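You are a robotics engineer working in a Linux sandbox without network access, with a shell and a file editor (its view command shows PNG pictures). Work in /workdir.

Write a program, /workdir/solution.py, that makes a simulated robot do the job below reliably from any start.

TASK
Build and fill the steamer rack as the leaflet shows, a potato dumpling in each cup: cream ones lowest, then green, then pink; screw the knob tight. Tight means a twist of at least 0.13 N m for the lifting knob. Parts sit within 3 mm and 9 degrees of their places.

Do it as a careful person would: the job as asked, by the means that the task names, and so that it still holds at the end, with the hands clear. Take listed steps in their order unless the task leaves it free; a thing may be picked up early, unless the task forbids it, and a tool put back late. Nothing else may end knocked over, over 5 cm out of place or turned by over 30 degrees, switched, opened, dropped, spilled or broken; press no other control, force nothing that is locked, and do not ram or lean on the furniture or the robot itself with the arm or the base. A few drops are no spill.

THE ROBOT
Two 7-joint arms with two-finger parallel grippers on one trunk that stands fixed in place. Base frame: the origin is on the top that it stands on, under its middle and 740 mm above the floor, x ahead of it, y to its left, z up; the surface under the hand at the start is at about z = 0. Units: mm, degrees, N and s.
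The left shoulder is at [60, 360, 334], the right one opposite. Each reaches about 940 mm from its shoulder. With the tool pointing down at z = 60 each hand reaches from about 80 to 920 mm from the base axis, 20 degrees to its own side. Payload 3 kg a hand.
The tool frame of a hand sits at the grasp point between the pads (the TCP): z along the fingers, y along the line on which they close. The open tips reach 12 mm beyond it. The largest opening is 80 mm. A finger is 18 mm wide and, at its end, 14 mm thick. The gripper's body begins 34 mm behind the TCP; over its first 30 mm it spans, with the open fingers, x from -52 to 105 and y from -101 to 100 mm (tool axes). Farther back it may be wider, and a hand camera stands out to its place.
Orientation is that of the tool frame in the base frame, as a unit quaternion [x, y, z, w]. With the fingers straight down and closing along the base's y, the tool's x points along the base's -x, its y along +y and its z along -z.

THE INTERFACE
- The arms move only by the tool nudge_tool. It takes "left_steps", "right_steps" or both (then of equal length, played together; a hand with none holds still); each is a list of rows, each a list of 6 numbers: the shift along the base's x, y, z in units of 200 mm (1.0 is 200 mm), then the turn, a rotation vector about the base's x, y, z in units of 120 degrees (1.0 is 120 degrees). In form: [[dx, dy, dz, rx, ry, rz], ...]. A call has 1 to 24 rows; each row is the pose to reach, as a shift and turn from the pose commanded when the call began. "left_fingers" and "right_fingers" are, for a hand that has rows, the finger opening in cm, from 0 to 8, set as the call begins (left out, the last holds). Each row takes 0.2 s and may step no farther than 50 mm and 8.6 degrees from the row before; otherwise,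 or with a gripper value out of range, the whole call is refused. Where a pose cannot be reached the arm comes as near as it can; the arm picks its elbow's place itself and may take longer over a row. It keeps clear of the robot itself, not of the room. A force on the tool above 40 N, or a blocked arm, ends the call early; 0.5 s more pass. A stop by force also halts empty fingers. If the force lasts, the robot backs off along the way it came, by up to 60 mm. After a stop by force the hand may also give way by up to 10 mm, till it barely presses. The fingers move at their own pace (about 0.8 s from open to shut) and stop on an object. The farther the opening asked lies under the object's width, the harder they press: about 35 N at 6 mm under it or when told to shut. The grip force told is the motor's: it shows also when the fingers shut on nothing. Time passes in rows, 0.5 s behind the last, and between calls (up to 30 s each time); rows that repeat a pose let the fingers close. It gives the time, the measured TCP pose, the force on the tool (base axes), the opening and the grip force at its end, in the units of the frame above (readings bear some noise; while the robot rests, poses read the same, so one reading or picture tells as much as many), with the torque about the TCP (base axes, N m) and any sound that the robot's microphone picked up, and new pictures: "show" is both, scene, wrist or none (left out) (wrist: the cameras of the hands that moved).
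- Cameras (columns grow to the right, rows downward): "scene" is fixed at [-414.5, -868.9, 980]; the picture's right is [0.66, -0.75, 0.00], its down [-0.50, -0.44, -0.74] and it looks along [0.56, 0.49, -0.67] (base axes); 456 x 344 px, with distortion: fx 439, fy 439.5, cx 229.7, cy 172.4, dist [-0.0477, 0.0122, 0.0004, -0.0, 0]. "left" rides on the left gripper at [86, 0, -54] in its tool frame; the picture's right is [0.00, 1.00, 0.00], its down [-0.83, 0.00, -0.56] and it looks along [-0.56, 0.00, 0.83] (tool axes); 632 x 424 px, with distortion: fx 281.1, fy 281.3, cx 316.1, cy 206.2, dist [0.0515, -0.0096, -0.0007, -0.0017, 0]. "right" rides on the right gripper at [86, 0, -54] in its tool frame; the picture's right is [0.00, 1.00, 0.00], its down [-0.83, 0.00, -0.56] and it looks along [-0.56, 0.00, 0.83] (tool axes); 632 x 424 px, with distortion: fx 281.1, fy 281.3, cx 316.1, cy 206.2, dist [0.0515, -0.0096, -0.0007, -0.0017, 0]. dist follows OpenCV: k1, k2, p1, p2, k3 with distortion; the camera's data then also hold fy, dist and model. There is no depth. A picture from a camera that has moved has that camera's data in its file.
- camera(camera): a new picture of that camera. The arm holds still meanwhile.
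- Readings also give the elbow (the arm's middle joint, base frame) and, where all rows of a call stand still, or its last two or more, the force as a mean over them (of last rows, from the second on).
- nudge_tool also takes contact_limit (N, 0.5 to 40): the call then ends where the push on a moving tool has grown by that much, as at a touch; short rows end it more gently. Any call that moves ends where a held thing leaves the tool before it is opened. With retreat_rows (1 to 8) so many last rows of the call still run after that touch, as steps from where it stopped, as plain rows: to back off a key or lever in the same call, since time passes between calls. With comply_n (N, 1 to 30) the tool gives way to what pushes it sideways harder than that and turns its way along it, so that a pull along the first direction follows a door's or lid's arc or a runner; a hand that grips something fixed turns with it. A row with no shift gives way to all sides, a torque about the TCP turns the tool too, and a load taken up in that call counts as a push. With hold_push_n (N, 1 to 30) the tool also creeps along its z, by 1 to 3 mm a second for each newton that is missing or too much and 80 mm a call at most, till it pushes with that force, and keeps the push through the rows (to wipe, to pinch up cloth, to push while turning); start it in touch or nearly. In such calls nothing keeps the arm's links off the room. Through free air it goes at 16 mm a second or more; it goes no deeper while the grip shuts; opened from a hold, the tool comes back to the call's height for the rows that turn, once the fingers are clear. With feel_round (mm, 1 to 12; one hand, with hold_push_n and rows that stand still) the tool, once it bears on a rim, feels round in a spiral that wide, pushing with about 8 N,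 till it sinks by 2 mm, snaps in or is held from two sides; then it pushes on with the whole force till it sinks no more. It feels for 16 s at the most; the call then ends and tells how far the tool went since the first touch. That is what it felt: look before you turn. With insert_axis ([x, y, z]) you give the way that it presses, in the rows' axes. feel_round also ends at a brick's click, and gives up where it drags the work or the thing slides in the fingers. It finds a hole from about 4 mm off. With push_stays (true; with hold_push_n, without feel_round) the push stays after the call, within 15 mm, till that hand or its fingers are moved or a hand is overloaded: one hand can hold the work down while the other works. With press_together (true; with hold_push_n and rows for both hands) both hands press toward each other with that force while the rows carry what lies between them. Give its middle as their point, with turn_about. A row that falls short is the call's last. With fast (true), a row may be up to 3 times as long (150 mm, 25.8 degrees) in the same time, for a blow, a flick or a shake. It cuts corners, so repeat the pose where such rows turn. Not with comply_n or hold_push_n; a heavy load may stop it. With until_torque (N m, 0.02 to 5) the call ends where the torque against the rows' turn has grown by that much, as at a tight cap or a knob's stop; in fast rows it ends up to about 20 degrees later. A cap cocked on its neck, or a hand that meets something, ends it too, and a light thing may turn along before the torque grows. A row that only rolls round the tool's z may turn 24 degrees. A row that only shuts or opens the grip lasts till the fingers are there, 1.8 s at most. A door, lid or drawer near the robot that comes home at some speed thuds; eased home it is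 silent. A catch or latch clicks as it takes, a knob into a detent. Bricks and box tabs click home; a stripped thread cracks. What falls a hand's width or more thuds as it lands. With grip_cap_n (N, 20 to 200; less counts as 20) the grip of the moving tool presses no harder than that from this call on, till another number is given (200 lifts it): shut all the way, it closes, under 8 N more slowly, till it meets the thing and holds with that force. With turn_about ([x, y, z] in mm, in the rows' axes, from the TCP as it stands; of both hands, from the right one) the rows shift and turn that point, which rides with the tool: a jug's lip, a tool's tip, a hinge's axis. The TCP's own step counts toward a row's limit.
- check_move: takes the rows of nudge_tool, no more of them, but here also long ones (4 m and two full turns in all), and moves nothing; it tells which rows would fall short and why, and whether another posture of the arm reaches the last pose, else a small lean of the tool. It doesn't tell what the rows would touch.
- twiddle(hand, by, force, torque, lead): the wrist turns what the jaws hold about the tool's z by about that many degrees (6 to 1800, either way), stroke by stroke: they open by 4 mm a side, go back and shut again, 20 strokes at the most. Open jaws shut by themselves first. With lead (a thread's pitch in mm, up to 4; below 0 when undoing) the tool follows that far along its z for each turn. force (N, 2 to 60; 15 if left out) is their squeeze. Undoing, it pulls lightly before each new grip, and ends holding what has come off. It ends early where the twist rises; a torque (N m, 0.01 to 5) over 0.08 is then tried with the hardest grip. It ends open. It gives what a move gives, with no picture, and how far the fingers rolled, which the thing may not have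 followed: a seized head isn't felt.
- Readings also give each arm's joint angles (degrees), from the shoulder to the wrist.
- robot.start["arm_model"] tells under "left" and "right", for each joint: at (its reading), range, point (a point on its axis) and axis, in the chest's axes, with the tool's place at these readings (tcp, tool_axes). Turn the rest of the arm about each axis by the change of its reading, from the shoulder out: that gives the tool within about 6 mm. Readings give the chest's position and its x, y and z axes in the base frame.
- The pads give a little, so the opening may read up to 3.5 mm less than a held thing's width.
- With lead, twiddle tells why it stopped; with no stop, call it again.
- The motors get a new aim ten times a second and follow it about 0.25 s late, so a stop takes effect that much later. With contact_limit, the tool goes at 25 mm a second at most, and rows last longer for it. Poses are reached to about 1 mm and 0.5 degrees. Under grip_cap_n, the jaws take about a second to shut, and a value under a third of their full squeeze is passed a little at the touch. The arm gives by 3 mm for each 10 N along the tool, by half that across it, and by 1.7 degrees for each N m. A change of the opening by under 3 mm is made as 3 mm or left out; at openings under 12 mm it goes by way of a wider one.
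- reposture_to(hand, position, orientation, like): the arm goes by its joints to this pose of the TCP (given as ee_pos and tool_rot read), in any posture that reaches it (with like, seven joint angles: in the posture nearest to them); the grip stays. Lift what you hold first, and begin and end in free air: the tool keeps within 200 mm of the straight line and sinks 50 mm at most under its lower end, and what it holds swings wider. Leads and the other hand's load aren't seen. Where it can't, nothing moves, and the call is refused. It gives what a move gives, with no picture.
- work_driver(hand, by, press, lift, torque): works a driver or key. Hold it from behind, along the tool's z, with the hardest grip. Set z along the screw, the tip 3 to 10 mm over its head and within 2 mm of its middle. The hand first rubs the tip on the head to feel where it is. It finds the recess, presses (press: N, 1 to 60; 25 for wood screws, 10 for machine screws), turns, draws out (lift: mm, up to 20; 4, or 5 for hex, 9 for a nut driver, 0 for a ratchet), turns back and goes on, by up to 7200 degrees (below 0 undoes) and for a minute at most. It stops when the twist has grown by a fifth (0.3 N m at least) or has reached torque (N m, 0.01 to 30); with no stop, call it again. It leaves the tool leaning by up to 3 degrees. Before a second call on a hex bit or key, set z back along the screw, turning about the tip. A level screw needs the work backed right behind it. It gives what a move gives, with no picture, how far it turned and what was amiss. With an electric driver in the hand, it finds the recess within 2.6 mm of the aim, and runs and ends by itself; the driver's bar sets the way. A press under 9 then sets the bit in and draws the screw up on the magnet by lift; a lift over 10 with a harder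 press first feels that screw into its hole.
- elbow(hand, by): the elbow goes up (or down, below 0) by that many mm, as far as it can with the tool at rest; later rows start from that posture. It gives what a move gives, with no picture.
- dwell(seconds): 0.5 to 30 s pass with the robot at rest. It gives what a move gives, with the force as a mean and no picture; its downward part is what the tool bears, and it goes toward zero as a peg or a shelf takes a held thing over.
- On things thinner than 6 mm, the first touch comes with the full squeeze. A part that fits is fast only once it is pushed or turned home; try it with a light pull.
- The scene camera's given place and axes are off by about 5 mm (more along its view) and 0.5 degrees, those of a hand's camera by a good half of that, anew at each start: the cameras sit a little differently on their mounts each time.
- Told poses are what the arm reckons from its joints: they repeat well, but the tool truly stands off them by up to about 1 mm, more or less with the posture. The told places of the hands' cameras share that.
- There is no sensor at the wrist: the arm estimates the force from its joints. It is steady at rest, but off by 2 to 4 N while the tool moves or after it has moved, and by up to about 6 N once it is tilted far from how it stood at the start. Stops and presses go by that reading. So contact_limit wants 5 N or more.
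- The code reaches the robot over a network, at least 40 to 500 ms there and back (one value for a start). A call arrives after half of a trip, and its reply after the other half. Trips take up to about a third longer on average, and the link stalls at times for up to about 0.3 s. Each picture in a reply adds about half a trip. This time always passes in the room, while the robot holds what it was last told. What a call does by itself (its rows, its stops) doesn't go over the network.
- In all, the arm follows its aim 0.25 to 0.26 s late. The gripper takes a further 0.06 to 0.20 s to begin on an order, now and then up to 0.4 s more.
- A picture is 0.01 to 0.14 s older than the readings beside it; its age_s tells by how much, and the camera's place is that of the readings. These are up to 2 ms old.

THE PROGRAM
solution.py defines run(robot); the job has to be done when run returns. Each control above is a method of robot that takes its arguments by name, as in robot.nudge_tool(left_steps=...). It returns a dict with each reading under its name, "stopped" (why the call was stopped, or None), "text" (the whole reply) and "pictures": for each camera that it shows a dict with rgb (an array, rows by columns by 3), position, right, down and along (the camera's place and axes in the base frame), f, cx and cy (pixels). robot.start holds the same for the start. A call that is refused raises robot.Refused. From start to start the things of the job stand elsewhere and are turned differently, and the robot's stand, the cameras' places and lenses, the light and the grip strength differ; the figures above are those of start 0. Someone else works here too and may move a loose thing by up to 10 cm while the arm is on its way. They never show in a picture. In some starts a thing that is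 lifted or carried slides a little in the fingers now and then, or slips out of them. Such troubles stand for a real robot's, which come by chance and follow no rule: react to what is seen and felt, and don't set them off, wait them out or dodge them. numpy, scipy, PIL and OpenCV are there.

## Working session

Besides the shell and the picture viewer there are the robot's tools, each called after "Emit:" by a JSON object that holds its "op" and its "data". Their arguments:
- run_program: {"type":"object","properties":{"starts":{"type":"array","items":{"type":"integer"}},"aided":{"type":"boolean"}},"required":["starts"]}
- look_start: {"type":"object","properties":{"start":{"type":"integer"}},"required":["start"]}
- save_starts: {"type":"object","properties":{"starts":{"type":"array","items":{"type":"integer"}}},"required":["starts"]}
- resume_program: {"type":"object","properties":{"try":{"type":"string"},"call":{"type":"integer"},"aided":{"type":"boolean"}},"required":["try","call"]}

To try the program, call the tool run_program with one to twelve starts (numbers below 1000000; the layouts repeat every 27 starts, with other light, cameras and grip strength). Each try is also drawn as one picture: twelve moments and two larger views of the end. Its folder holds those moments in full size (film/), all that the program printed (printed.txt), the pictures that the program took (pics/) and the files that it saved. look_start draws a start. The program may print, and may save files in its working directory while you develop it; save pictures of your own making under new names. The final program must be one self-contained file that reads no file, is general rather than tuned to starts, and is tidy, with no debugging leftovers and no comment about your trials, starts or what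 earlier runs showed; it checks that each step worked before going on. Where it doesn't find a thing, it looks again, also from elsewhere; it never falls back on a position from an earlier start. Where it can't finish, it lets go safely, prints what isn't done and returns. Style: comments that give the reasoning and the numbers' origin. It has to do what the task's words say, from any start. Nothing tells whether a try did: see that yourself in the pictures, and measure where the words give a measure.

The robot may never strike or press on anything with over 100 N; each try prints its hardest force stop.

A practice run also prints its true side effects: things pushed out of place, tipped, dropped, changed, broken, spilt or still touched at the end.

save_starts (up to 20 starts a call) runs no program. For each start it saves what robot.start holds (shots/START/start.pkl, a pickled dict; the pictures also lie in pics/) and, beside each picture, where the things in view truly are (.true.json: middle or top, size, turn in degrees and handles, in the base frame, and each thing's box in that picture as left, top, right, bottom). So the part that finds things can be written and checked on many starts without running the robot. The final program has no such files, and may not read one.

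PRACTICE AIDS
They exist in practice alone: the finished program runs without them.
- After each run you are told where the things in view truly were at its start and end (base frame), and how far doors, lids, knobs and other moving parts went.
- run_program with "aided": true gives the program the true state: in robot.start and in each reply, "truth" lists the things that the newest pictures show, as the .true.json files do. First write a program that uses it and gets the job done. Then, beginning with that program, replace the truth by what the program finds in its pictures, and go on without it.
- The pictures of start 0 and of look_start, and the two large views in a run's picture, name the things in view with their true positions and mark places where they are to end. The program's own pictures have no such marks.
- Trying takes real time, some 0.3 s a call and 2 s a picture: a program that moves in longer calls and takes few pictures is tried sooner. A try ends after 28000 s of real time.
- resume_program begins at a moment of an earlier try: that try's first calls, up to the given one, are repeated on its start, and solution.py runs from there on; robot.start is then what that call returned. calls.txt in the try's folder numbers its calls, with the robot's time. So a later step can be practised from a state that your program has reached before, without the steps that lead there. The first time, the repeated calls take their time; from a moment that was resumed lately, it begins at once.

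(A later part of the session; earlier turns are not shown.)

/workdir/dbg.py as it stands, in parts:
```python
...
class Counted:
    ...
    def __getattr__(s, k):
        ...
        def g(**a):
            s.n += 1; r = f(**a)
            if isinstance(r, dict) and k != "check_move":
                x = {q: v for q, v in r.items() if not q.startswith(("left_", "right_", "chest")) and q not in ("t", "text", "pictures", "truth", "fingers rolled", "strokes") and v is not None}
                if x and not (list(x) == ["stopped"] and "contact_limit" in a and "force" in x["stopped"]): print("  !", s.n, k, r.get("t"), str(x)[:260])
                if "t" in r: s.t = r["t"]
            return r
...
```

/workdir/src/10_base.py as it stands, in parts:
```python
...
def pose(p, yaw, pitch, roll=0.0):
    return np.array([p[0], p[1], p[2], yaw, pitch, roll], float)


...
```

```bash
cd /workdir && python - <<'E'
p='dbg.py'; s=open(p).read()
s=s.replace('''("left_", "right_", "chest")) and q not in ("t",''','''("left", "right", "chest", "stopped in", "stops so")) and q not in ("t", "taken",''')
open(p,'w').write(s)
E
cat > lg.sh <<'E'
#!/bin/bash
# lg.sh RUN : condensed log
grep -v "{'taken'\|{\"right joints\|{\"left joints" runs/$1/printed.txt | sed "s/; the commanded pose.*//; s/  */ /g" | cut -c1-${2:-150}
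E
chmod +x lg.sh; ls -la --time-style=full-iso runs/028*/printed.txt; ./lg.sh 028_start30 | grep -v 'in hand\|cup \|rings\|margins\|seen\|rack' | head -190
```

```text
-rw-r--r-- 1 agent agent 65659 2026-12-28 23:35:50.706145741 +0000 runs/028_start30/printed.txt
-rw-r--r-- 1 agent agent 10202 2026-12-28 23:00:54.461086367 +0000 runs/028_start37/printed.txt
-rw-r--r-- 1 agent agent 31269 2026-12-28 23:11:48.164609648 +0000 runs/028_start38/printed.txt
-rw-r--r-- 1 agent agent 48415 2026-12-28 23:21:13.320630304 +0000 runs/028_start53/printed.txt
 post [-0.5 0.47 0. ] -19.18
# 0 tray call 28 pic 9 t 46.3 cpu 8
 stand [ 378.76 -215.65 0. ] [ 379.07 -204.38 0. ] -44.82 37.55
 post [-1.98 -0.09 0. ] -0.05
 post [0.07 0.22 0. ] -0.41
 grip [462.25 -23.49 22. 84.49 -45. 0. ] [-0.15 0.29 -0.1 ] 24.4 21.2
 lowest [ 380.73 -203.01 96.34 25.85 -44.99 0.18] 51
 stud [array([ 0.19, -0.56, 189. ])] [ -0.82 -0.04 176.93]
 wiggled None [ -0.11 0.07 168.02] [ 0. -0.7 -1. ]
 lowered None [-0.03 -0.39 75.62] [ 0. -1.2 -1.4]
 seated [ 0.16 -0.38 0.15] 0.32 0.07
# 1 tube call 86 pic 23 t 137.6 cpu 11
 grip [ 175.2 -136.95 22. 80. -45. 0. ] [-0.6 -0.15 0.6 ] 21.9 22.2
 lowest [ 379.8 -201.41 94.99 59.82 -44.9 0.01] 30
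 stud [array([ -0.26, -0.07, 189. ])] [ 0.04 -0.13 177.09]
 wiggled None [ 0.29 0.22 166.75] [-1.1 -1. 0.4]
 lowered None [ 0.31 0.57 72.84] [ 0.8 -0.6 -0.1]
# 2 cream call 110 pic 29 t 186.4 cpu 14
 plan 0 [ 254.22 -603.79 10. ] [ 253.65 -603.58 33.06 -20. -25. 0. ] [ 421.3 -220.62 64.18 20. -25. 0. ]
 ! 117 nudge_tool 204.5 {'stopped': 'stopped in row 3 (right hand): the held thing left the tool
 grip [ 255.37 -604.09 33.06 -20. -25. 0. ] [0.43 0.09 0.24] 31.0 12.9
Looking again: the fingers missed the cream dumpling
# 3 cream call 117 pic 30 t 204.5 cpu 18
 post [-0.07 0.56 0. ] 0.04
# 4 cream call 140 pic 37 t 238.7 cpu 23
 plan 0 [ 391.92 -560.27 10. ] [ 391.35 -560.06 33.06 -20. -25. 0. ] [ 421.24 -220.03 64.18 20. -25. 0. ]
 grip [ 392.93 -559.86 33.06 -20. -25. 0. ] [-0.43 -0.24 0.04] 35.7 3.8
# 5 cream call 161 pic 42 t 280.4 cpu 28
 plan 3 [ 254.49 -603.02 10. ] [ 254.49 -602.42 33.06 -90. -25. 0. ] [ 361.3 -248.53 64.18 -70. -25. 0. ]
 ! 169 nudge_tool 299.8 {'stopped': 'stopped in row 3 (right hand): the held thing left the tool
 grip [ 255.8 -603.47 33.06 -90. -25. 0. ] [ 0.3 -0.33 0.04] 31.3 14.2
Looking again: the fingers missed the cream dumpling
# 6 cream call 169 pic 43 t 299.8 cpu 32
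 post [ 0.07 -0.11 0. ] 0.11
# 7 cream call 192 pic 50 t 335.2 cpu 36
 plan 3 [ 254.35 -603.55 10. ] [ 254.56 -602.98 33.06 -110. -25. 0. ] [ 361.46 -248.67 64.18 -70. -25. 0. ]
 ! 200 nudge_tool 356.5 {'stopped': 'stopped in row 3 (right hand): the held thing left the tool
 grip [ 256.17 -603.57 33.06 -110. -25. 0. ] [ 0.43 -0.33 0.54] 30.6 12.4
Looking again: the fingers missed the cream dumpling
# 8 cream call 200 pic 51 t 356.5 cpu 40
 post [-0.08 0.11 0. ] -0.12
# 9 cream call 223 pic 58 t 391.6 cpu 44
 plan 2 [ 255.48 -603.69 10. ] [ 255.18 -604.21 33.06 60. -25. 0. ] [ 332.52 -189.33 64.18 120. -25. 0. ]
 ! 231 nudge_tool 411.4 {'stopped': 'stopped in row 3 (right hand): the held thing left the tool
 grip [ 255.73 -603.62 33.06 60. -25. 0. ] [ 0.17 -0.18 0.04] 31.6 14.8
Looking again: the fingers missed the cream dumpling
# 10 cream call 231 pic 59 t 411.4 cpu 47
 post [0.04 0.03 0. ] -0.06
# 11 cream call 254 pic 66 t 447.1 cpu 52
 plan 3 [ 254.28 -603.29 10. ] [ 253.82 -602.9 33.06 -40. -25. 0. ] [ 361.28 -248.49 64.18 -70. -25. 0. ]
 grip [ 255.56 -603.25 33.06 -40. -25. 0. ] [-0.16 -0.85 0.14] 35.1 3.0
# 12 cream call 276 pic 71 t 489.9 cpu 56
 plan 2 [-118.83 -255.48 10. ] [-119.39 -255.22 33.22 155. -35. 0. ] [ 331.97 -188.19 64.49 120. -35. 0. ]
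Looking again: there is no clear way
# 13 cream call 277 pic 71 t 494.1 cpu 63
 post [ 0.03 -0.04 0. ] -0.28
# 14 cream call 299 pic 78 t 532.5 cpu 68
 plan 1 [ 323.16 -581.75 10. ] [ 322.59 -581.54 33.06 -20. -25. 0. ] [ 393.06 -160.2 64.18 110. -25. 0. ]
 grip [ 324.01 -581.65 33.06 -20. -25. 0. ] [ 0.19 -0.95 0.04] 35.4 4.0
Looking again: the cream dumpling is not in the fingers as it was
# 15 cream call 314 pic 82 t 564.4 cpu 71
 post [0.07 0.01 0. ] 0.12
# 16 cream call 341 pic 89 t 610.6 cpu 75
 plan 1 [ 323.26 -581.67 10. ] [ 322.69 -581.46 33.06 -20. -25. 0. ] [ 392.3 -159.88 64.18 30. -25. 0. ]
 grip [ 323.92 -581.55 33.06 -20. -25. 0. ] [ 0.68 -0.35 0.44] 35.5 4.1
# 17 cream call 362 pic 94 t 652.5 cpu 78
 plan 2 [ 213.4 -474.56 10. ] [ 213.95 -474.82 33.22 -25. -35. 0. ] [ 332.11 -188.1 64.49 120. -35. 0. ]
 ! 370 nudge_tool 670.1 {'stopped': 'stopped in row 3 (right hand): the held thing left the tool
 grip [ 214.7 -475.02 33.22 -25. -35. 0. ] [ 0.7 0.02 -0.42] 31.0 14.0
Looking again: the fingers missed the cream dumpling
# 18 cream call 370 pic 95 t 670.1 cpu 79
 post [-0.18 0.02 0. ] 0.35
# 19 cream call 393 pic 102 t 705.0 cpu 84
 plan 2 [ 213.32 -474.1 10. ] [ 213.76 -474.54 33.22 -45. -35. 0. ] [ 331.83 -188.36 64.49 120. -35. 0. ]
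 grip [ 214.82 -475.09 33.22 -45. -35. 0. ] [ 0.28 -0.21 0.38] 35.4 3.1
# 20 tray call 417 pic 108 t 750.4 cpu 87
 post [0.03 0.1 0. ] 0.7
 grip [267.71 -12.02 22. 91.88 -45. 0. ] [-0.31 0.32 0.6 ] 24.4 21.8
 lowest [ 380.81 -202.82 98.08 26.72 -44.83 -0.1 ] 6
 stud [array([ 0.08, -0.48, 189. ])] [ -0.18 0.04 177.25]
 wiggled None [ -0.14 -0.05 168.79] [ 0.3 0. -2.3]
 lowered None [ 0.05 -0. 76.39] [-0.6 -0.6 -1.8]
 seated [-0.24 0.07 -0.05] -1.01 0.06
# 21 tube call 458 pic 117 t 817.2 cpu 89
 grip [ 243.66 -135.59 22. 95. -45. 0. ] [-0.26 -0.11 0.4 ] 21.6 22.3
 lowest [ 381.44 -203.17 110.79 25.15 -45.04 -0.06] 0
 stud [array([ 0.26, 0.01, 189. ])] [ 0.16 0.15 177.12]
 wiggled None [ -0.27 0.33 168.13] [ 0.9 -2.2 -0.8]
 ! 477 nudge_tool 856.8 {'stopped': "stopped in row 18 (right hand): the force on the tool changed by as much as was asked
 lowered stopped in row 18 (right hand): the force on the tool changed by as much as was asked
# 22 green call 481 pic 123 t 862.1 cpu 90
 plan 1 [ 370.97 -495.75 10. ] [ 370.4 -495.55 33.06 -20. -25. 0. ] [ 392.74 -160.35 110.18 35. -25. 0. ]
 grip [ 371.41 -495.45 33.06 -20. -25. 0. ] [ 0.19 -0.35 -0.06] 35.5 3.9
# 23 green call 508 pic 128 t 910.4 cpu 94
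 plan 0 [ 233.51 -539.14 10. ] [ 233.02 -538.8 33.06 -35. -25. 0. ] [ 421.64 -220.06 110.18 -55. -25. 0. ]
 grip [ 234.33 -539.28 33.06 -35. -25. 0. ] [-0.03 -0.12 0.94] 34.9 2.9
# 24 green call 530 pic 133 t 951.3 cpu 98
 plan 3 [ 330.1 -365.96 10. ] [ 329.67 -365.53 33.06 -45. -25. 0. ] [ 361.23 -248.74 110.18 -70. -25. 0. ]
 ! 537 nudge_tool 965.8 {'stopped': 'stopped in row 3 (right hand): the held thing left the tool
 grip [ 329.82 -365.46 33.06 -45. -25. 0. ] [ 0.18 -0.34 0.44] 31.0 13.4
Looking again: the fingers missed the green dumpling
# 25 green call 537 pic 134 t 965.8 cpu 101
 post [-0.31 0.18 0. ] -0.63
# 26 green call 560 pic 141 t 1000.7 cpu 105
 plan 3 [ 301.95 -517.48 10. ] [ 301.38 -517.28 33.06 -20. -25. 0. ] [ 360.43 -248.39 110.18 -70. -25. 0. ]
 ! 568 nudge_tool 1019.8 {'stopped': 'stopped in row 3 (right hand): the held thing left the tool
 grip [ 302.6 -517.22 33.06 -20. -25. 0. ] [0.6 0.42 0.14] 35.5 3.7
# 27 green call 582 pic 146 t 1041.2 cpu 109
 plan 2 [ 329.79 -366.17 10. ] [ 329.4 -366.64 33.06 50. -25. 0. ] [ 332.85 -188.62 110.18 120. -25. 0. ]
 ! 586 nudge_tool 1051.3 {'stopped': 'stopped in row 10 (right hand): the arm was blocked (forearm on something outside)
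Looking again: a move was cut short: stopped in row 10 (right hand): the arm was blocked (forearm on something outside)
# 28 green call 586 pic 146 t 1051.3 cpu 110
 post [-0.05 -0.06 0. ] 0.19
# 29 green call 607 pic 153 t 1082.0 cpu 115
 plan 2 [ 329.82 -366.34 10. ] [ 329.62 -365.77 33.06 -70. -25. 0. ] [ 332.74 -188.82 110.18 120. -25. 0. ]
 ! 614 nudge_tool 1098.1 {'stopped': 'stopped in row 3 (right hand): the held thing left the tool
 grip [ 329.85 -365.74 33.06 -70. -25. 0. ] [-0.05 0.24 -0.06] 34.6 2.8
Looking again: there is no clear way
# 30 green call 632 pic 155 t 1100.1 cpu 117
 post [0.02 0.18 0. ] -0.37
# 31 green call 658 pic 162 t 1149.7 cpu 121
 plan 2 [ 329.7 -365.71 10. ] [ 329.4 -366.07 32.39 50. -15. 0. ] [ 332.76 -188.26 109.42 115. -15. 0. ]
 grip [ 329.22 -365.59 32.39 50. -15. 0. ] [-0.02 0.09 0.01] 35.2 4.1
# 32 tray call 682 pic 168 t 1191.3 cpu 123
 post [0.04 0.05 0. ] 0.08
 grip [244.05 206.37 22. 1.98 -45. 0. ] [-0.25 0.63 0.4 ] 24.4 21.8
 lowest [ 379.29 -203.7 137.83 25.46 -44.79 -0.06] 0
 stud [array([ -0.04, -0.58, 189. ])] [ 0.08 -0.21 177.05]
 wiggled None [ -0.31 0.19 168.28] [-1. -1. -1.1]
 lowered None [ 1.02 -0.54 116.38] [-0.9 -1.2 -1.2]
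 seated [ 0.64 -0.21 -0.01] 0.17 0.09
# 33 tube call 719 pic 177 t 1252.0 cpu 124
Looking again: there is no room to take the tube
# 34 tube call 719 pic 177 t 1252.0 cpu 124
 post [-0.04 0.48 0. ] 0.12
# 35 tube call 743 pic 185 t 1285.5 cpu 128
Looking again: there is no room to take the tube
# 36 tube call 743 pic 185 t 1285.5 cpu 129
Looking again: the post is not where it was
# 37 tube call 764 pic 192 t 1315.4 cpu 133
 post [0.11 0.03 0. ] -0.07
# 38 tube call 788 pic 200 t 1351.0 cpu 138
Looking again: there is no room to take the tube
# 39 tube call 788 pic 200 t 1351.0 cpu 138
 post [-0.02 0.16 0. ] 0.22
# 40 tube call 812 pic 208 t 1385.4 cpu 142
Looking again: there is no room to take the tube
# 41 tube call 812 pic 208 t 1385.4 cpu 142
 post [ 0.01 -0.31 0. ] -0.39
# 42 tube call 836 pic 216 t 1418.9 cpu 147
Looking again: there is no room to take the tube
# 43 tube call 836 pic 216 t 1418.9 cpu 147
Not done: the leaflet's steps from the tube on.
```

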